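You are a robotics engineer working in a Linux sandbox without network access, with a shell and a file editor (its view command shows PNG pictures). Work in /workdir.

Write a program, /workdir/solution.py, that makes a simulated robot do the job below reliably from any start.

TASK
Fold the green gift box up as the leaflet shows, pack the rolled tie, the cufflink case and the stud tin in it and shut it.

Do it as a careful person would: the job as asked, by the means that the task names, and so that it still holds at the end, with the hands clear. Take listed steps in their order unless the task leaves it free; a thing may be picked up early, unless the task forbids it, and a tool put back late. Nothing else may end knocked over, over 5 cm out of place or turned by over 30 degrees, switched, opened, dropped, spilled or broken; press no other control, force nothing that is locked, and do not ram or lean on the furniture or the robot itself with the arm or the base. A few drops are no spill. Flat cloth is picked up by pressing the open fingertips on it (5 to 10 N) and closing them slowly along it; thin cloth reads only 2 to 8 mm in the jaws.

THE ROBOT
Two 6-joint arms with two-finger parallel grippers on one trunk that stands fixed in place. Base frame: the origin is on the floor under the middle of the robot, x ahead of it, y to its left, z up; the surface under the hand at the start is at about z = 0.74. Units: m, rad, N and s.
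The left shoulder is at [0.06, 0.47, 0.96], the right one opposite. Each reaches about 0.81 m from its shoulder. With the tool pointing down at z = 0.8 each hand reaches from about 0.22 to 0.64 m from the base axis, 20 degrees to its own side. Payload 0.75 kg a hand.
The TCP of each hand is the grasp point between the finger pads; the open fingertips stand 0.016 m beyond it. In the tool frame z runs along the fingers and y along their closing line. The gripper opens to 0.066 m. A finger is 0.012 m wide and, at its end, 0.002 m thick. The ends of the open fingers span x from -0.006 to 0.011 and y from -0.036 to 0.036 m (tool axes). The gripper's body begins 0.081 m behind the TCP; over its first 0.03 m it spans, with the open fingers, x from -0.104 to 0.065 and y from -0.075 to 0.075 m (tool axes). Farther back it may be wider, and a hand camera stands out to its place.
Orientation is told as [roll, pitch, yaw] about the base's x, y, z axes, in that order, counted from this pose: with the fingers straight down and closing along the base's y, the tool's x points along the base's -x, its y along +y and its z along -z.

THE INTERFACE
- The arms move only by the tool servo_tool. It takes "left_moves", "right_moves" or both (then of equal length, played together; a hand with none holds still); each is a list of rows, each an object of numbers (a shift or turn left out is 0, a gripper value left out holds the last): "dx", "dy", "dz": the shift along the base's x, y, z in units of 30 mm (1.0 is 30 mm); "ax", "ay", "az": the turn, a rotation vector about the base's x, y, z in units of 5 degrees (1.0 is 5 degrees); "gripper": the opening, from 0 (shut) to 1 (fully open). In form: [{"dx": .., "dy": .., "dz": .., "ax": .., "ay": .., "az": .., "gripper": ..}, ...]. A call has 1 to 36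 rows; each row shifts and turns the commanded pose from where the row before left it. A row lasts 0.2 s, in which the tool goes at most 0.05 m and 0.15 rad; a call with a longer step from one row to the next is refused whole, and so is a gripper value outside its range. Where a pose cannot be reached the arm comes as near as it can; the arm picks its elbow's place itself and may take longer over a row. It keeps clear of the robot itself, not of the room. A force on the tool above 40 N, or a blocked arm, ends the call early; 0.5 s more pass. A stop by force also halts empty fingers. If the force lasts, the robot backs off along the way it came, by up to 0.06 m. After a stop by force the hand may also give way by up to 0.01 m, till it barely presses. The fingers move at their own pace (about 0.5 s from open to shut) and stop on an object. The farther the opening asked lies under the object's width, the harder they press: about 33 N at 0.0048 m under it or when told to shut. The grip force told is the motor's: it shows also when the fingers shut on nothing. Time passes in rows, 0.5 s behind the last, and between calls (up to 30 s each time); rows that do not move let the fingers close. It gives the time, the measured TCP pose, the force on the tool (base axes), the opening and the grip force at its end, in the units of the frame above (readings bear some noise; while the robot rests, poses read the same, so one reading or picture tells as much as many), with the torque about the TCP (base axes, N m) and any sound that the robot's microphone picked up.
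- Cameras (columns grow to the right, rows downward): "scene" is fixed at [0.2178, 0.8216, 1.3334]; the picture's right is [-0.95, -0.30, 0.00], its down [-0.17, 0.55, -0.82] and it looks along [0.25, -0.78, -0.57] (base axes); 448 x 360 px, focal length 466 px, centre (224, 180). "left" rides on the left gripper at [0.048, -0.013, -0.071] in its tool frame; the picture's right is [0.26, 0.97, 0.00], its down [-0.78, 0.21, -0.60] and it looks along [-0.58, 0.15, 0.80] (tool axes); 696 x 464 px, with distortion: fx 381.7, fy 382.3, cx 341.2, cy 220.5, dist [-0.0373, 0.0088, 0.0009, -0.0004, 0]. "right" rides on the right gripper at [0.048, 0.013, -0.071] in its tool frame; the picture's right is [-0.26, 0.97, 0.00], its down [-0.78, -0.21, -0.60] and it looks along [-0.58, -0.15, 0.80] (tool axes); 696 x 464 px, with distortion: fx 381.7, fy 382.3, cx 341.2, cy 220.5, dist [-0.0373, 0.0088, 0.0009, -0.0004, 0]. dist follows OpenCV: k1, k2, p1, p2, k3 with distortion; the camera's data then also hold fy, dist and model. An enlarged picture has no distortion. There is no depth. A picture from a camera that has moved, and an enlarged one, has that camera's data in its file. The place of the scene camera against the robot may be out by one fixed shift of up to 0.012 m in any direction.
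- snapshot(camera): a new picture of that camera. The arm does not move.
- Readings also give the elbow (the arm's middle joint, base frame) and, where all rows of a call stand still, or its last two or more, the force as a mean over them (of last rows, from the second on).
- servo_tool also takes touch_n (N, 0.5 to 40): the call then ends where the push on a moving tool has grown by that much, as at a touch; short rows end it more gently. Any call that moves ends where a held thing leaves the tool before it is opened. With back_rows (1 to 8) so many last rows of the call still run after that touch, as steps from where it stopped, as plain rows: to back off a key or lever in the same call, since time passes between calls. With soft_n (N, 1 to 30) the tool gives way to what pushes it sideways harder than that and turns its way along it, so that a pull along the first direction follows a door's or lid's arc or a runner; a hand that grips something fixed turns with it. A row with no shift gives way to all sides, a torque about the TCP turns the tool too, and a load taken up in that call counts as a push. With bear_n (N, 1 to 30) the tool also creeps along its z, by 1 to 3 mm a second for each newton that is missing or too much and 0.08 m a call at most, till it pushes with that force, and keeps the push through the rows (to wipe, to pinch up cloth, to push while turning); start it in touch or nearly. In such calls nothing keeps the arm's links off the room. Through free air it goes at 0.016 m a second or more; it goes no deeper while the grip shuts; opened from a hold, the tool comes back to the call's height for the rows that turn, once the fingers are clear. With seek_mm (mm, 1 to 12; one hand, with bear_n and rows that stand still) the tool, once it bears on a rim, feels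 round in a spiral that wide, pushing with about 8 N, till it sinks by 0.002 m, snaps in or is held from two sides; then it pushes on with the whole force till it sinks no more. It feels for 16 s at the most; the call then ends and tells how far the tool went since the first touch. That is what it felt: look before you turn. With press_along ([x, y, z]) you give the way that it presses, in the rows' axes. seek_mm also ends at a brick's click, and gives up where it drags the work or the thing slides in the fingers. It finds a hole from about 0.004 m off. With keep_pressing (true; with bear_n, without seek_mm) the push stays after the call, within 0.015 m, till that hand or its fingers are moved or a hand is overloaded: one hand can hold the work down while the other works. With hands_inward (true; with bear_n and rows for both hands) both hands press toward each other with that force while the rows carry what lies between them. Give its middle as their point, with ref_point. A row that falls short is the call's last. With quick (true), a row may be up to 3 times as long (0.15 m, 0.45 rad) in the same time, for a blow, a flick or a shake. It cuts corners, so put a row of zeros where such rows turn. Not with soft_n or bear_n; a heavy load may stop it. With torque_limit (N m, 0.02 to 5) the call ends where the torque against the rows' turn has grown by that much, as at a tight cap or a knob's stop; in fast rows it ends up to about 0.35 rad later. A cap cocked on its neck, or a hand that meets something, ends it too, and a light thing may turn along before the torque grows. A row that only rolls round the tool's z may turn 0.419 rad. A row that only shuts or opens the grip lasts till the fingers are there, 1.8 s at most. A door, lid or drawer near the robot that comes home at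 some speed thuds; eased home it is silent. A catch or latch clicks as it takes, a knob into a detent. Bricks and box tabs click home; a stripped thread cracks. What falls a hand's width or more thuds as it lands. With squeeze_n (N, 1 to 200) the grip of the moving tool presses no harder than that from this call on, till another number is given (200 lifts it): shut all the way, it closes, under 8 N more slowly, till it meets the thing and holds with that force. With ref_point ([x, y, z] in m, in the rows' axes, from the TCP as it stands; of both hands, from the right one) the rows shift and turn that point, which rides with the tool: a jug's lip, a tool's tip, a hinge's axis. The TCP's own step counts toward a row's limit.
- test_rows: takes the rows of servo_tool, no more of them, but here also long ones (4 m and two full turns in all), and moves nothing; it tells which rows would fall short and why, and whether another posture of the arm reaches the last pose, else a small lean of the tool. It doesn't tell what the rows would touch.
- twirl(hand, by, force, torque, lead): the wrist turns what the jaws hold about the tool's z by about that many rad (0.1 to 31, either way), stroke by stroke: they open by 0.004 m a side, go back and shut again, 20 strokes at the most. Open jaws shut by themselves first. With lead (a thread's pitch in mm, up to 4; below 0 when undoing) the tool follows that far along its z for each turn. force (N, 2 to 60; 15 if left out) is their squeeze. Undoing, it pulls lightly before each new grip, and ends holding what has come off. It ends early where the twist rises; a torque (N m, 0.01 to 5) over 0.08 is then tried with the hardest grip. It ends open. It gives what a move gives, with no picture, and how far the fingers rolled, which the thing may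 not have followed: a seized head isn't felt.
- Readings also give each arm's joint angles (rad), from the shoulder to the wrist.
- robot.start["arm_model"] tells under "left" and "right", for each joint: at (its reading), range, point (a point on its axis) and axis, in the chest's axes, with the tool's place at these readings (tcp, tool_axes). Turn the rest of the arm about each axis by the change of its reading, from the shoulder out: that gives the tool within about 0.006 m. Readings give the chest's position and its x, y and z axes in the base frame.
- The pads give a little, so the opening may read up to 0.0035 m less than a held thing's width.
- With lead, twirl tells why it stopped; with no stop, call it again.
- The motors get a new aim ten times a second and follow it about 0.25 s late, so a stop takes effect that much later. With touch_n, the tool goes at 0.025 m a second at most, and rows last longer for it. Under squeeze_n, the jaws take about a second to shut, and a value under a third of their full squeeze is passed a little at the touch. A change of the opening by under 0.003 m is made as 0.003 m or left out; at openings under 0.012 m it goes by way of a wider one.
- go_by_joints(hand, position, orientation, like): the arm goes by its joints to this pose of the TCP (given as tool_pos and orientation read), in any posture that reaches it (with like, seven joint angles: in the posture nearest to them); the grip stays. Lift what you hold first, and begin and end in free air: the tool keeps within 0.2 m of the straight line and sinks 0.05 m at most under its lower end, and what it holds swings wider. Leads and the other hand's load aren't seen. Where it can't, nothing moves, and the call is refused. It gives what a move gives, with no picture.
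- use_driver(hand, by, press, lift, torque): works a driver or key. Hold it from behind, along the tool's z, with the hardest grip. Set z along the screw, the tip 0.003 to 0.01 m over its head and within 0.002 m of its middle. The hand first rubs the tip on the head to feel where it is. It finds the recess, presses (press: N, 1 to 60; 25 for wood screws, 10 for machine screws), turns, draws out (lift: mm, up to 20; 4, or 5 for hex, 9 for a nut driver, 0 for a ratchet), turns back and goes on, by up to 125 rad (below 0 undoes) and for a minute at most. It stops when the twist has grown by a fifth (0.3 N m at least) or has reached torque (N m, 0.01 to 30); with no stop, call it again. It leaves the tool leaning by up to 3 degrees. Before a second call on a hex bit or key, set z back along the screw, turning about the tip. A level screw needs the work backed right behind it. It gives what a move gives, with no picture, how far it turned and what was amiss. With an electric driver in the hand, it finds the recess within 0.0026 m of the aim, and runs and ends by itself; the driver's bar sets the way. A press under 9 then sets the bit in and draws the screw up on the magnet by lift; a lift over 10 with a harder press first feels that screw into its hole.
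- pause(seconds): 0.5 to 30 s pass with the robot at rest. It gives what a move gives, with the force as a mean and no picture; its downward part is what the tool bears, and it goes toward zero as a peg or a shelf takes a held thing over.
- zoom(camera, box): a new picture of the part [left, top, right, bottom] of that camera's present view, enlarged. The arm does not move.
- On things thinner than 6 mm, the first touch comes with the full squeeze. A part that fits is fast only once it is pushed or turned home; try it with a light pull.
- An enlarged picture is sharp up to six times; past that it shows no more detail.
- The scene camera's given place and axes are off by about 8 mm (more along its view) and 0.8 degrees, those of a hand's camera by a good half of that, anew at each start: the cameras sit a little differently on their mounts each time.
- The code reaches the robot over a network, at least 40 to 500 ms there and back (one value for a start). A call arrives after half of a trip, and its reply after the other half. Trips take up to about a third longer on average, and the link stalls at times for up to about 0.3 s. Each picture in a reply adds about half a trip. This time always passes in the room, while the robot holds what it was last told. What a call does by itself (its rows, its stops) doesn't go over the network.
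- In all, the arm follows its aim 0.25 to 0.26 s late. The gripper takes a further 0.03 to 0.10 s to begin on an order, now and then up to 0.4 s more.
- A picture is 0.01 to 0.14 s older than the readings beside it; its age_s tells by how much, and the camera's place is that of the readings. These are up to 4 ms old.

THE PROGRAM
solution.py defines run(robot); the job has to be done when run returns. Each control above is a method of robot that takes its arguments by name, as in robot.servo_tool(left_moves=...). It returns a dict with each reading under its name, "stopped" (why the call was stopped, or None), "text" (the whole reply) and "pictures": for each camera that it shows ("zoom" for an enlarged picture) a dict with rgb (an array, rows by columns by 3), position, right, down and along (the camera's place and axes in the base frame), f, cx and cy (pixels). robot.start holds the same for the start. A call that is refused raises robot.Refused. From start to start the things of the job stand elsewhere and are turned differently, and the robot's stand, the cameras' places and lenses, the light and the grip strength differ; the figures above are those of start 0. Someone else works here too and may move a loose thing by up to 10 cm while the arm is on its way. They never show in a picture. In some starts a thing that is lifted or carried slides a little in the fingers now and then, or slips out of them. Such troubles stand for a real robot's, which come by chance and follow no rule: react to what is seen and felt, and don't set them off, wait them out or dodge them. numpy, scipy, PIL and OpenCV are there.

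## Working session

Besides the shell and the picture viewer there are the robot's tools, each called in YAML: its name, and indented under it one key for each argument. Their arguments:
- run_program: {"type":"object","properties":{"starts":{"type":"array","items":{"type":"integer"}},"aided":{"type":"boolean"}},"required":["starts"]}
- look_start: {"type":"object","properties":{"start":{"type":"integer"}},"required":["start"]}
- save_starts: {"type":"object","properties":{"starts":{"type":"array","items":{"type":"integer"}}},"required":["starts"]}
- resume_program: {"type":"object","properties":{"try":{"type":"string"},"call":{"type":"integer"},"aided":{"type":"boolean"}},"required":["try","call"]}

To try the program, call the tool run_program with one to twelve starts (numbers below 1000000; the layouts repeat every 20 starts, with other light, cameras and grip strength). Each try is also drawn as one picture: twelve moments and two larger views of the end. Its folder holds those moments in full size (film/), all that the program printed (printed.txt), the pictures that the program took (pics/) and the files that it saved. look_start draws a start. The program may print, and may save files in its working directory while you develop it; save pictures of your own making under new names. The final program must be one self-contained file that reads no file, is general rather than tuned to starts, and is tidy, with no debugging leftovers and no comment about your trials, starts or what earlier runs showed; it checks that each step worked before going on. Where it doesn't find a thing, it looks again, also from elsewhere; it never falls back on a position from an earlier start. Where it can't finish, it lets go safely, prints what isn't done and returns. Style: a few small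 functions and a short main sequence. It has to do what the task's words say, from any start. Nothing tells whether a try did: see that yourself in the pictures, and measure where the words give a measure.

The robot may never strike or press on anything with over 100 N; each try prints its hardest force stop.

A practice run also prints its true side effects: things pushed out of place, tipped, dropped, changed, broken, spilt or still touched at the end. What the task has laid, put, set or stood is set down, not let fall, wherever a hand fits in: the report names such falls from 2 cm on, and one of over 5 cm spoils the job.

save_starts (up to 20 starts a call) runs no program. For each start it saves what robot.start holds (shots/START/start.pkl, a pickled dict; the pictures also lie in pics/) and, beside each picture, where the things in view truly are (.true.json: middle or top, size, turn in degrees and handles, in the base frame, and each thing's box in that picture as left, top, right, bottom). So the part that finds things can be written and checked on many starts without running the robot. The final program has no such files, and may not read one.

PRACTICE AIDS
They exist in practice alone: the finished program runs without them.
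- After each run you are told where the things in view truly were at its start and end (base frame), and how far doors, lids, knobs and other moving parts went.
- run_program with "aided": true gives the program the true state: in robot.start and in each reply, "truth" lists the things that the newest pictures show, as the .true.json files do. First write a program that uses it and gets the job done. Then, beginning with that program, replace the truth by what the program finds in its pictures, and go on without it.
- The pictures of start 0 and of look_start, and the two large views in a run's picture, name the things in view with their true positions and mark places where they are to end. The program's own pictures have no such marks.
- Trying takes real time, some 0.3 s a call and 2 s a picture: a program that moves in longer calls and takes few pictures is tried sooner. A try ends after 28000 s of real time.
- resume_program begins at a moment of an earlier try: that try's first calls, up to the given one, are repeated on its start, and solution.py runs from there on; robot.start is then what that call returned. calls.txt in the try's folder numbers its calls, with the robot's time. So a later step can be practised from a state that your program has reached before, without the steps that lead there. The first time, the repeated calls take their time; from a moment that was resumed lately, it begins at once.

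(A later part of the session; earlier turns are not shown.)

```bash
cd /workdir; cat dev/src/h_creases.py dev/src/j_lid.py
```

```text
# ---------------------------------------------------------------- placing the box and bending its creases

def backward(angle):
    """The direction of the back wall or of the lid when it has been turned up by an angle."""
    return UP * sin(angle) + Y * cos(angle)


def pin(job, arm, u, v, z=6, lean=25, closing=X, force=23):
    """Holds the card down with the shut fingertips, the hand leaning to its own side; a raised lid is taken down with them."""
    R, raised = hand(closing * arm.sign, Y * arm.sign, lean), max(0, v - 81.5) * (backward(job.box['back']) - Y)
    job.approach(arm, tips(R, raised + (u, v, z + 8), 0))
    job.land(arm, tips(R, (u, v, z), 0), force, squeeze_n=10)
    job.ease(arm)


def level(job):
    """Presses the floor back on the table: with its back wall up, the box tips when its lid is held down."""
    if job.box['back'] > 15:
        job.rise(job.left)
        job.stand_aside(job.right)
        pin(job, job.left, 0, 45, z=3, lean=15, force=8)


def offset(job, place, u, v):
    """How far a point of the box has to go, in the box's frame, for the box to lie at place."""
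    return job.box.axes.T @ ([*place[:2], TABLE] + about(UP, place[2]) @ (u, v, 0) - job.box.at(u, v, 0))


def drags(job, place):
    """Ways to draw the blank nearer to a place, the most useful first; drawn by an end, it swivels like a trailer."""
    box, ends, options = job.box, np.array([230, -130]), []
    across, along, _ = np.array([offset(job, place, 0, v) for v in ends]).T
    for v in [230, 20 if max(box['back ear-'], box['back ear+']) > 20 else 55] + [-130] * int(box['front'] < 5):
        swivel = 0.7 * (v - 65) / ((v - 65) ** 2 + 167 ** 2)
        gain = 1 + swivel * (ends - v)
        shift = np.array([gain @ across / (gain @ gain), along.mean(), 0])
        options.append((np.linalg.norm(across - gain * shift[0]), v, shift, turn(-UP * swivel * shift[0])))
    for _, v, shift, trailing in sorted(options, key=lambda option: option[0]):
        spot = np.array([np.clip(290 - box.at(0, v, 0)[0], 0, 75), v, 4.5])
        for lean in 15, 28:
            for arm in sorted(job.arms, key=lambda arm: -arm.sign * box.at(*spot + shift / 2)[1]):
                R = hand(X * arm.sign, Y * arm.sign, lean)
                path = tips(R, spot, OPEN), tips(trailing @ R, spot + 1.06 * shift - 4.5 * unit(shift), OPEN)
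                if all(arm.reaches(job.in_base(waypoint)) for waypoint in path):
                    yield arm, path, spot, shift, trailing


def drag(job, place):
    """Presses the open fingertips on the blank and draws it along."""
    for arm, (start, end), spot, shift, trailing in drags(job, place):
        job.approach(arm, (start[0], start[1] + UP * 8, OPEN))
        touching, push = job.land(arm, start, 18, most=24)
        job.work(arm, touching, (end[0], end[1] + touching[1] - start[1], OPEN), push=push - unit(shift) * push[2] * 2 / 3)
        job.box.state[POSE] = *job.box.at(*spot + shift - trailing @ spot)[:2], bearing(X, job.box.axes @ trailing @ X)
        return job.look()
    raise Trouble('the box is out of reach')


def slide(job, place):
    """Takes the box by its finished front wall and slides it to place."""
    arm, B = job.right, about(UP, place[2])
    job.approach(arm, tips(hand(Y), (0, -77.5, 34), 30))
    job.clasp(arm, 0, squeeze_n=10)
    job.follow(arm, [tips(B @ hand(Y), [*place[:2], TABLE] + B @ (0, -77.5, 34), 0)], pace=10)
    job.clasp(arm, 30, squeeze_n=30)
    job.box.state[POSE] = place
    job.look()


def bring(job, place, slack=1):
    """Brings the box to the place (x, y, yaw) where the hands have room for the next step."""
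    def there():
        u, v, _ = offset(job, place, 0, 0)
        return abs(u) < 6 * slack and abs(v) < 12 * slack and abs(place[2] - job.box.state[POSE][2]) < 3 * slack
    job.persist('bring the box into place', there, lambda: (slide if 'front' in job.box.fixed else drag)(job, place), tries=9)


def nick(job):
    """Starts the first side wall: one fingertip presses the floor, the other pinches the wall's edge and rolls up."""
    arm, bear = job.left, -UP * 14 - X * 15

    def pose(roll, span, beyond, grip, lift=0):
        inner_tip = 139.5 + beyond - span, 57, max(3, -span * sin(roll)) + lift
        return *tips(hand(-X, X, -roll), inner_tip, span, 1)[:2], grip

    job.expect({'side+': 8})
    job.approach(arm, pose(-5, OPEN, 6, OPEN, lift=8))
    pin(job, job.right, -55, 36, lean=34)
    job.work(arm, pose(-5, OPEN, 6, OPEN), pace=3, push=-UP * 8, finger=-1)
    job.work(arm, pose(-5, OPEN, -1, OPEN), pace=2, push=-UP * 8 - X * 10, finger=-1)
    arm.grip = 0
    job.work(arm, pose(0, 64, -2, 0), pace=1.2, push=bear, finger=1, squeeze_n=6)
    span = arm.width
    job.work(arm, pose(0, span, -2, 0), pace=30, push=bear, finger=1, squeeze_n=17)
    job.work(arm, pose(24, span, -3, 0), pace=3, push=bear, finger=1)
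    job.work(arm, pose(6, span, 0, 0), pace=6, push=-UP * 8, finger=1, squeeze_n=5)
    job.work(arm, pose(6, span, 0, OPEN), pace=40)
    job.work(arm, pose(6, span, 2, OPEN, lift=30), pace=10)
    job.look()
    if job.box['side+'] > 3.5:
        job.loose.add('side+')


Lever = namedtuple('Lever', 'holder pin_at pin_lean grip_at grip_lean most')
LEVERS = {'side-': Lever('right', (-101, -35), 25, (91.5, 48), 5, 33),
          'front': Lever('right', (-8, -90), 32, (91.5, 20), 33, 33),
          'back': Lever('left', (6, 91), 35, (-91.5, -40), 30, 42),
          'wing+': Lever('left', (96, 195), 25, (-91.5, 48), 10, 33),
          'wing-': Lever('left', (-96, 195), 25, (91.5, 48), 15, 33),
          'flap': Lever('left', (-20, 292), 25, (-91.5, 48), 32, 35)}


def crease_line(name):
    """A point of a panel's crease, and the way out from it along the flat panel."""
    return [np.array([*each, 0]) for each in PANELS[name][1:3]]


def lever(job, name):
    """Starts a flat panel: one hand holds it down beside its crease, the other tilts the box up by a side wall."""
    (hinge, out), (side, pin_at, pin_lean, grip_at, grip_lean, most) = crease_line(name), LEVERS[name]
    holder, axis = getattr(job, side), np.cross(UP, out)
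    arm = job.other(holder)

    def tilted(angle, opening=0):
        wall = about(axis, 0.6 * angle if name == 'side-' else angle)
        point = hinge + about(axis, angle) @ ([*grip_at, 0] - hinge) + wall @ UP * 28
        return tips(wall @ hand(X * arm.sign, Y * arm.sign, grip_lean), point, opening)

    while most > 26 and not arm.reaches(job.in_base(tilted(most))):
        most -= 1
    job.expect({name: most * 0.6 - 9})
    job.approach(arm, tilted(0, 40))
    job.clasp(arm, 0, squeeze_n=20)
    pin(job, holder, *pin_at, lean=pin_lean)
    job.work(arm, *[tilted(angle) for angle in np.linspace(0, most, 5)[1:]], pace=7, push=UP * 3)
    job.work(arm, tilted(most - 11), tilted(most - 22), pace=10)
    if arm.width > 1:
        job.loose.add(name)
    job.rise(holder)
    job.work(arm, tilted(0), tilted(0, 30))
    job.look()


def loosen(job, name, place):
    """Breaks a crease in, so that its panel's edge stands off the table and a finger can take it."""
    def attempt():
        bring(job, place, slack=1.25)
        if name in LEVERS:
            lever(job, name)
        else:
            nick(job)
    job.persist(f'loosen the {name} crease', lambda: name in job.loose or job.box[name] > 8, attempt, tries=8)


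Crease = namedtuple('Crease', 'name worker place width along pin_at pin_lean swept_to rests_at least')
SIDES = [Crease('side+', 'left', (330, 55, 0), 48, 57, (-10, -60), 32, 165, 82, 74),
         Crease('side-', 'right', (389, 50, 6), 48, -57, (20, 58), 32, 158, 82, 74)]
LID_PARTS = [Crease('wing+', 'left', (364, -80, 4), 39.9, 245, (-10, 150), 36, 172, 95, 89),
             Crease('wing-', 'left', (378, -80, -3), 39.9, 247, (12, 146), 36, 172, 95, 89),
             Crease('flap', 'left', (378, -80, -3), 39.4, 0, (0, 142), 38, 105, 56, 48)]


def sweep(job, crease):
    """While the other hand holds the box, one finger's pad takes the panel's edge up and over, past its spring-back."""
    arm, (hinge, out), width = getattr(job, crease.worker), crease_line(crease.name), crease.width
    hinge, closing = hinge + np.abs(np.cross(UP, out)) * crease.along, -X * arm.sign if out[0] else Y
    rest, force, outer = job.box[crease.name] if job.box[crease.name] >= 30 else 8, 9 if width > 45 else 11, out @ closing
    pad = lambda beyond, z: tips(hand(closing, out, 3), hinge + out * beyond + UP * z, OPEN, outer)
    edge, low = width * cos(rest), max(0, width * sin(rest) - 12)
    others = {'back': job.box['back']} if crease in LID_PARTS else {ear: -30 for ear in offspring(crease.name)[1:]}
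    job.expect({crease.name: crease.rests_at, **others})
    pin(job, job.other(arm), *crease.pin_at, lean=crease.pin_lean)
    job.approach(arm, pad(edge + 10, low + 8))
    job.work(arm, pad(edge + 8, low), pace=3)
    job.work(arm, pad(edge, low), pace=3, push=-out * force, finger=outer)
    for a in [a for a in (20, 30, 40, 50, 60, 75, 90, 105, 120, 135, 150) if rest + 5 < a < crease.swept_to - 5] + [crease.swept_to]:
        if a <= 90:
            spot = width * cos(a) + 1.5 * sin(a), width * sin(a) - np.interp(a, [45, 90], [width * sin(rest) - low, 9])
            push = UP * np.interp(a, [30, 60], [3, 0]) - out * force * np.interp(a, [45, 75], [1, 0.6])
        else:
            spot = (width - 9) * cos(a) + 1.5 * sin(a), (width - 9) * sin(a) + 1.5 - 1.5 * cos(a)
            push = (UP * cos(a) - out * sin(a)) * force * np.interp(a, [130, 150], [0.6, 1.4])
        job.work(arm, pad(*spot), pace=4, push=push, finger=outer)
    job.work(arm, pad(width * cos(min(a, 135)) + 3, width * 0.8), pad(-0.3 * width, width + 8), pad(10, width + 15), pace=7)
    job.loose.discard(crease.name)
    level(job)
    job.look()


def bend(job, crease):
    def attempt():
        loosen(job, crease.name, crease.place)
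        bring(job, crease.place, slack=1.25)
        sweep(job, crease)
    job.persist(f'bend the {crease.name} panel', lambda: job.box[crease.name] > crease.least, attempt)
# ---------------------------------------------------------------- the back wall, the packing and the lid

LAST_PLACE = 338, -25, 0
BACK_CREASE = np.array([0, 81.5, 1.5])
PUSHER = hand(-X, Y, 35)


def press_ear(job, name):
    """Ploughs a back ear flat against its side wall, so that it rests square and out of the back wall's way."""
    arm, side = job.left, 1 if '+' in name else -1
    bring(job, LAST_PLACE if side > 0 else LID_PARTS[-1].place, slack=1.5)
    jaws = lambda inside, v, opening, z=30: tips(hand(-X, Y, 18), (side * (91.5 - inside + opening / 2), v, z), opening)
    job.expect({name: 95})
    pin(job, job.right, 0, -15, z=3, lean=22, closing=-Y, force=15)
    job.approach(arm, jaws(30, 116, 50))
    job.work(arm, jaws(30, 95, 50), jaws(24, 46, 40), pace=6)
    job.work(arm, jaws(12, 44, 14), pace=6)
    job.clasp(arm, 0, squeeze_n=15)
    job.work(arm, jaws(28, 50, 40), jaws(28, 75, 40, 85), pace=10, squeeze_n=30)
    job.look()


def under_lid(job, back, lid, lap, gap=0):
    """The waypoint at which the far edge of the lid, or of its unbent flap, rests on the slanted fingers lap mm from their tips."""
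    edge = BACK_CREASE + 48 * backward(back) + 153.3 * backward(back + lid)
    if job.box['flap'] < 30:
        edge += 39.4 * backward(back + lid + job.box['flap'])
    return tips(PUSHER, edge - lap * backward(55) + (7 + 0.36 * lap + gap) * backward(-35), 0)


def on_lid(back, lid, distance):
    """The waypoint at which the fingertips touch the lid's outer face, at a distance from its crease."""
    slope = back + lid
    point = BACK_CREASE + 48 * backward(back) + distance * backward(slope)
    return tips(PUSHER, point + (1.5 + 5.5 * abs(cos(slope - 55))) * backward(slope - 90), 0)


def lift_lid(job):
    """Slips the left fingers under the lid's far edge and pushes it nearly upright."""
    arm, back, lid = job.left, job.box['back'], job.box['lid']
    R, p, _ = under_lid(job, back, lid, 28)
    job.approach(arm, (R, p + Y * 60, 0))
    job.work(arm, (R, p + Y * 10, 0))
    job.work(arm, under_lid(job, back, lid, 28, -1), pace=3, push=-Y * 2, squeeze_n=10)
    for a, b, lap in np.linspace((back, lid, 28), (80, 8, 16), 6)[1:]:
        job.work(arm, under_lid(job, a, b, lap), pace=6, push=backward(a + b + 90) * 2)


def stand_back_wall(job):
    loosen(job, 'back', LID_PARTS[0].place)
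    job.expect({'back': 31, 'lid': 3})
    pin(job, job.right, 0, 5, z=3, lean=22, closing=-Y, force=20)
    lift_lid(job)
    job.work(job.left, under_lid(job, 60, 8, 16), under_lid(job, 35, 5, 10, 25), pace=10)
    job.loose.discard('back')
    job.look()


def raise_back_wall(job):
    job.persist('raise the back wall', lambda: job.box['back'] > 20, lambda: stand_back_wall(job))


def fold_back(job):
    """Raises the back wall, then bends the wings and the flap, whose creases are loosened while the lid still lies flat."""
    for name in 'back ear+', 'back ear-':
        job.persist(f'square the {name}', lambda: job.box[name] > 85, lambda: press_ear(job, name))
    for crease in LID_PARTS[::-1]:
        loosen(job, crease.name, crease.place)
    raise_back_wall(job)
    for crease in LID_PARTS:
        bend(job, crease)
    raise_back_wall(job)


def is_packed(job, thing):
    """Whether a thing stands in the box, clear of the wings' and the flap's way down the walls."""
    foot, yaw = job.places[thing.name]
    u, v, _ = job.box.axes.T @ (foot - job.box.at(0, 0, 0) + [about(UP, yaw) @ (*corner, 0) for corner in thing.outline]).T
    return abs(u).max() < 85 and -67 < v.min() and v.max() < 84


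def put_in(job, thing):
    """Sets a thing down in the box with the hand upright; one that lies too far or too near for that is moved first."""
    foot, _ = spot(job, thing)
    path = plan_move(job, job.right, thing, job.box.at(*thing.berth, THICK), job.box.axes @ thing.closing, 66, leaning=False)
    if path is None or foot[0] < 265:
        return park(job, thing)
    move_thing(job, job.right, thing, path)
    job.look()
    spot(job, thing)


def pack(job):
    bring(job, LAST_PLACE, slack=1.5)
    for thing in THINGS * 2:
        job.persist(f'pack the {thing.name}', lambda: is_packed(job, thing), lambda: put_in(job, thing))


def close_lid(job):
    """The left hand brings the lid over while the right holds the front wall, then steers the flap in behind it."""
    bring(job, LAST_PLACE, slack=2.2)
    left, right = job.arms
    tucker = lambda v, z: tips(hand(Y, -Y, 30), (0, v, z), 0)
    job.expect({'back': 88, 'lid': 92, 'flap': 87}, {'back': 55, 'lid': 45})
    pin(job, right, 0, -78.5, z=51, lean=35, closing=-Y, force=15)
    lift_lid(job)
    for station in (90, 10, 135), (90, 25, 118), (90, 42, 105):
        job.work(left, on_lid(*station), pace=6)
    job.work(right, tucker(-85, 60), tucker(-115, 66), pace=6)
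    for station in (90, 55, 100), (89, 71, 100):
        job.work(left, on_lid(*station), pace=6)
    for point in (-95, 65), (-82, 58), (-68, 55):
        job.work(right, tucker(*point), pace=3)
    job.work(left, on_lid(87, 82, 100), pace=3, push=-UP * 3)
    job.work(right, tucker(-95, 60), tucker(-120, 110), pace=6)
    job.work(left, on_lid(88, 92, 100), pace=3, push=-UP * 2)
    job.work(left, on_lid(88, 80, 100), pace=3)
    job.work(left, on_lid(88, 50, 100), pace=5)
    job.look()


def shut(job):
    box = job.box
    job.persist('shut the lid', lambda: box['back'] + box['lid'] > 176, lambda: close_lid(job), tries=3)
```

```bash
cd /workdir; cat dev/mk.py dev/harness.py dev/brief.py dev/t16.py dev/ed.py
```

```text
"""mk.py [--upto STEP] [--resume RUN CALL] [--body CODE]: solution.py = final.py + harness"""
import argparse,sys; sys.path.insert(0,'/workdir/dev'); import build
a=argparse.ArgumentParser(); a.add_argument('--upto',default=''); a.add_argument('--resume',nargs=2); a.add_argument('--body',default=''); a.add_argument('--cheat',action='store_true'); a=a.parse_args()
steps='park drag slide nick lever sweep turn_ear lift_front break_top lock_front press_ear stand_back_wall put_in close_lid fold_ears fold_front fold_back pack shut'.split()
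open('/workdir/solution.py','w').write(open('/workdir/dev/final.py').read()+f"\nUPTO={a.upto!r}; RESUME={a.resume and (a.resume[0],int(a.resume[1]))!r}; BODY={a.body!r}; CHEAT={a.cheat}; STEPS={steps!r}\n"+open('/workdir/dev/harness.py').read())


# ================================================================ dev harness
import pickle as _pk, builtins as _b, time as _t, traceback as _tb
np.set_printoptions(precision=1, suppress=True, linewidth=200)
_OUT = open('out.txt', 'w'); _FINE = open('fine.txt', 'w')
def print(*a): _b.print(*a, file=_OUT, flush=True); _b.print(*a, file=_FINE, flush=True)
_TRUE = {'side-':'left side','side+':'right side','front ear-':'left front ear','front ear+':'right front ear','back ear-':'left back ear','back ear+':'right back ear','front':'front wall','top':'wall top','inner':'inner wall','back':'back wall','lid':'lid','wing-':'left lid wing','wing+':'right lid wing','flap':'lid flap'}
_SH = {n: n.replace('front ear', 'fe').replace('back ear', 'be').replace('side', 's').replace('wing', 'w').replace('front', 'F').replace('top', 'T').replace('inner', 'I').replace('back', 'B').replace('lid', 'L').replace('flap', 'fl') for n in _TRUE}
class _Done(Exception): pass
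class _H:
    calls = 0; time = 0; T = {}; job = None; looks = []; states = {}; reply = None; photos = []
def _true_pose():
    b = _H.T.get('box'); return None if not b else np.array([b['centre'][0] * 1000, b['centre'][1] * 1000, b['yaw']])
def _true_angles(): return {n: _H.T[t]['now'] for n, t in _TRUE.items() if t in _H.T}
def _tr(): return f"{_true_pose()} " + ' '.join(f'{_SH[n]}={a:.0f}' for n, a in _true_angles().items() if abs(a) > 0.7) + (f" tilt {_H.T['box']['tilt']}" if _H.T.get('box', {}).get('tilt') else '')
class _Proxy:
    def __init__(s, robot): s._r = robot; s.start = robot.start; s.Refused = robot.Refused; s._note(robot.start)
    def _note(s, r):
        _H.time = r.get('time', _H.time); _H.reply = r = {**(_H.reply or {}), **r}
        for t in r.get('truth') or []:
            n = t['name'].replace('green gift box', '').strip() or 'box'; old = _H.T.get(n); _H.T[n] = t
            if old and n in ('box', 'rolled tie', 'cufflink case', 'stud tin', 'box leaflet'):
                d = 1000 * np.linalg.norm(np.subtract(t['centre'], old['centre']))
                if d > (15 if n == 'box' else 4):
                    far = min(np.linalg.norm(np.subtract(t['centre'], r[a + '_tool_pos'])) for a in ('left', 'right'))
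                    if far > (0.27 if n == 'box' else 0.05) or n == 'box leaflet': print(f'  !! {n} moved {d:.0f} to {t["centre"]} call {_H.calls} hand {far:.2f} away')
    def __getattr__(s, name):
        def call(**k):
            _H.calls += 1; r = getattr(s._r, name)(**k); s._note(r)
            if name == 'servo_tool':
                a = 'left' if 'left_moves' in k else 'right'; heard = [l[:170] for l in r['text'].split('\n') if 'heard' in l or 'out of reach' in l]
                arm = getattr(_H.job, a); box = _H.job.box; tp = _true_pose(); arm.read(r); R, p = arm.pose()
                B, o = (box.axes, box.at(0, 0, 0)) if tp is None else (about(UP, tp[2]), np.r_[tp[:2], TABLE])
                _b.print(f'   {_H.calls} {a[0]}', *[B.T @ (p + R @ [0, f * arm.width / 2, TIP] - o) for f in (-1, 1)], f'w {arm.width:.1f} F', B.T @ r[a + '_wrist_force'], '|', _tr(), *heard, file=_FINE, flush=True)
                if heard or r['stopped']: print(f'  .. call {_H.calls}', a, (r['stopped'] or '')[:90], *heard)
            return r
        return call
def _dump():
    _pk.dump(dict(looks=_H.looks, states=_H.states, photos=_H.photos, model={k: v for k, v in _H.start.items() if k != 'pictures'}), open('log.pkl', 'wb'))
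def _state(job):
    return _pk.dumps(dict(box={k: v for k, v in job.box.__dict__.items() if k != 'arms'}, arms=[a.__dict__ for a in job.arms], job={k: v for k, v in job.__dict__.items() if k not in ('robot', 'left', 'right', 'arms', 'box')}, T=_H.T))
def _wrap(owner, name, before=None, after=None):
    f = owner[name] if isinstance(owner, dict) else getattr(owner, name)
    def g(*a, **k):
        before and before(*a, **k); r = f(*a, **k); after and after(r, *a, **k); return r
    owner.__setitem__(name, g) if isinstance(owner, dict) else setattr(owner, name, g)
def _report(tag, job):
    tp, ta, box = _true_pose(), _true_angles(), job.box
    if tp is None: return print(f'    {tag} [{_H.calls}]', box.state[POSE], ' '.join(f'{_SH[n]}={box[n]:.0f}' for n in _TRUE if abs(box[n]) > 1.5))
    print(f'    {tag} [{_H.calls}] err', box.state[POSE] - tp, '|', _tr(), '|', ' '.join(f'{_SH[n]}~{box[n]:.0f}' for n, a in ta.items() if abs(box[n] - a) > 2.5))
def _cheat(job):
    tp, ta, box = _true_pose(), _true_angles(), job.box
    if not CHEAT or tp is None or not hasattr(job, 'bias'): return
    if np.abs(box.state[POSE] - tp - job.bias).max() > 5: print('    CHEAT pose'); box.state[POSE] = tp + job.bias
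    for n, a in ta.items():
        if abs(box[n] - a) > 7 and n not in box.fixed: print('    CHEAT', n); box[n] = a
def _photo(r, job, arm):
    r.call = _H.calls; _H.photos.append(dict(call=_H.calls, side=arm.side, q=arm.q, T=dict(_H.T), state=job.box.state.copy()))
def _pre_look(job, *a, **k): _H.before = _state(job)
def _post_look(r, job, *a, **k):
    _H.looks.append(dict(call=_H.calls, before=_H.before, args=(a, k), after=job.box.state.copy(), T=dict(_H.T), share=r)); _report('look %.2f' % r, job); _cheat(job); _H.states[_H.calls] = _state(job); _dump()
def _post_cal(r, job):
    _report('calibrated', job); print('    offsets', *[np.r_[np.degrees(a.errors[:8]), a.errors[8:]] for a in job.arms], 'eye', job.box.state[14:17], job.box.state[31:34])
    if _true_pose() is not None: job.bias = job.box.state[POSE] - _true_pose()
def _post_spot(r, job, thing):
    t = _H.T.get(thing.name); _H.states[_H.calls] = _state(job)
    print(f'    spot {thing.name} [{_H.calls}]', r[0][:2], r[1], *(('err', r[0][:2] - 1000 * np.array(t['centre'][:2]), round((r[1] - t['yaw'] + 90) % 180 - 90) if thing is CASE else '', 'z', t['centre'][2], 'tilt', t.get('tilt')) if t else ()))
def _step(name):
    def before(job, *a, **k):
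        tag = name + ' ' + ' '.join(str(getattr(x, 'name', x)) for x in a[:1])
        if UPTO and tag.startswith(UPTO): raise _Done()
        print(f'{tag} t={_H.time:.0f}')
    return before
_wrap(Job, 'photo', after=_photo); _wrap(Job, 'look', _pre_look, _post_look); _wrap(Job, 'calibrate', after=_post_cal); _wrap(globals(), 'spot', after=_post_spot)
for _n in STEPS: _n in globals() and _wrap(globals(), _n, _step(_n))
_init, _run = Job.__init__, run
def _job_init(job, robot):
    _init(job, robot); _H.job = job
    if RESUME:
        S = _pk.loads(_H.old['states'][RESUME[1]]); job.box.__dict__.update(S['box']); job.__dict__.update(S['job']); _H.T = {**S['T'], **_H.T}
        for a, d in zip(job.arms, S['arms']): a.__dict__.update(d)
Job.__init__ = _job_init
def run(robot):
    if RESUME:
        _H.old = _pk.load(open(f'/workdir/runs/{RESUME[0]}/log.pkl', 'rb')); _H.calls = RESUME[1]
        for k in ('arm_model', 'chest position'): robot.start.setdefault(k, _H.old['model'][k])
    _H.start = robot.start; t0 = _t.time()
    try:
        if BODY: exec(BODY, {**globals(), 'job': Job(_Proxy(robot))})
        else: _run(_Proxy(robot))
    except _Done: pass
    except Exception: print(_tb.format_exc()[-900:])
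    print(f'END t={_H.time:.0f} calls {_H.calls} wall {_t.time() - t0:.0f} from {_t.strftime("%H:%M:%S", _t.gmtime(t0))} cpu {_t.process_time():.0f}', _tr(), [(n, _H.T[n]['centre']) for n in ('rolled tie', 'cufflink case', 'stud tin') if n in _H.T]); _dump()
"""brief.py NNN [starts]: one compact line of steps per start, anomalies in full"""
import sys,glob,re
KEY={'nick':'s+','lift_front':'F T I','break_top':'F T I s- s+','lock_front':'F T I','stand_back_wall':'B L','close_lid':'B L fl'}
short=lambda n:n.replace('front ear','fe').replace('back ear','be').replace('side','s').replace('wing','w').replace('flap','fl')
for d in sorted(glob.glob(f'/workdir/runs/{sys.argv[1]}_*')):
    if sys.argv[2:] and d.split('start')[-1] not in sys.argv[2:]: continue
    out=[]; key=''; bias=None; sub=False
    for l in open(d+'/out.txt'):
        l=re.sub(r'\s+',' ',l).strip().replace('[ ','[')
        m=re.match(r'(\w+) (.*)t=\d+$',l)
        if m and not l.startswith('END'):
            if m[1] in('drag','slide'): out.append(m[1][0]); sub=True
            elif m[1] in('park','put_in'): out.append(m[1][:3]+':'+m[2].split()[-1])
            elif m[1] not in('fold_ears','fold_front','fold_back','pack','shut'): key=KEY.get(m[1],{'front':'F T','back':'B L'}.get(m[2].strip(),short(m[2].strip())))+(' B' if m[1]=='sweep' and 'side' not in m[2] else ''); out.append(m[1].split('_')[0])
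        elif l.startswith(('look','calibrated')):
            e=re.search(r'err \[(.*?)\]',l); call=re.search(r'\[(\d+)\]',l)[1]; parts=l.split('|')
            if e:
                e=[float(x) for x in e[1].split()]; bias=bias or e; T=dict(re.findall(r'(\S+)=(-?\d+)',parts[1])); E=dict(re.findall(r'(\S+)~(-?\d+)',parts[2]))
                if max(abs(a-b) for a,b in zip(e,bias))>3: out.append(f'POSE{[round(a-b) for a,b in zip(e,bias)]}@{call}')
            else: T=dict(re.findall(r'(\S+)=(-?\d+)',l)); E={}
            if l.startswith('look') and float(l.split()[1])<0.78: out.append('share'+l.split()[1])
            if not sub and key: out[-1]+='('+' '.join(f'{k}={T.get(k,0)}' for k in key.split())+f')@{call}'
            bad={k:v for k,v in E.items() if abs(int(v)-int(T.get(k,0)))>7 and not(k in 'TI' and int(T.get('F',0))>85) and not(int(T.get('L',0))>80 and k not in 'BL')}
            if bad: out.append('SEEN{'+' '.join(f'{k}~{v}/{T.get(k,0)}' for k,v in bad.items())+'}')
            sub=False
        elif l.startswith('.. call'):
            if 'left the tool' in l or 'click' not in l: out.append('<'+re.sub(r'stopped in row|\(\w+ hand\):|the force on the tool passed its limit|\(the rea.*|; the comm.*','',l[8:]).replace('  ',' ')+'>')
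            else: out.append('click'*l.count('click'))
        elif l.startswith('END'): out.append('\n  '+re.sub(r' from \S+','',l[:l.find('[')])+(l[l.find('[(')+1:] if '-i' in sys.argv else ''))
        elif l.startswith('spot'):
            if not l.endswith('tilt 0') and 'tilt' in l: out.append('TILT:'+l[5:])
        elif l.startswith('!!'):
            m=re.match(r'!! (.*) moved (\d+) .*call (\d+)',l)
            if int(m[2])>32 or 'box' in m[1]: out.append(f'!!{m[1].split()[-1]}{m[2]}@{m[3]}')
        elif 'force on the tool' in l: pass
        elif not l.startswith(('offsets',)): out.append('\n  '+l[:130]+'\n ')
    print('##',d.split('_')[-1],' '.join(out))
"""which places of things can be parked / fetched (kinematics only)"""
import sys; sys.argv=['x']; exec(open('/workdir/dev/fake.py').read().split("V='-v'")[0]); V=False
import traceback, collections
clear.report=lambda *a:{}
rng=np.random.default_rng(1); cases=[]
for n in range(20):
    T={**things(n+20),**things(n)}
    for t in THINGS:
        c=T.get(t.name,{'centre':[.208,-.159],'yaw':0}); cases.append((n,t,1000*np.array(c['centre'][:2]),c['yaw']))
_p=print; print=lambda *a:None; final.print=print
bad=collections.Counter()
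for rep in range(4):
  for n,t,xy,yaw in cases:
    job=Job(Fake(n)); job.box.state[POSE]=400,200,0
    for a in job.arms: a.errors=rng.normal(size=11)*ARM_DOUBT[:11]*.7
    xy=xy+rng.normal(size=2)*(4 if rep<3 else 40)
    job.places={t.name:(np.r_[xy,TABLE],yaw)}
    try: final.park(job,t)
    except Trouble as e:
        _p(rep,n,t.name,xy.round(),round(yaw),e,[(f.name,f.lineno) for f in traceback.extract_tb(sys.exc_info()[2])[-3:]])
def sub(f,*pairs):
    f='/workdir/dev/src/'+[x for x in __import__('os').listdir('/workdir/dev/src') if x.startswith(f)][0] if len(f)==1 else f
    s=open(f).read()
    for a,b in zip(pairs[::2],pairs[1::2]):
        assert a in s,(f,a); s=s.replace(a,b)
    open(f,'w').write(s)
```

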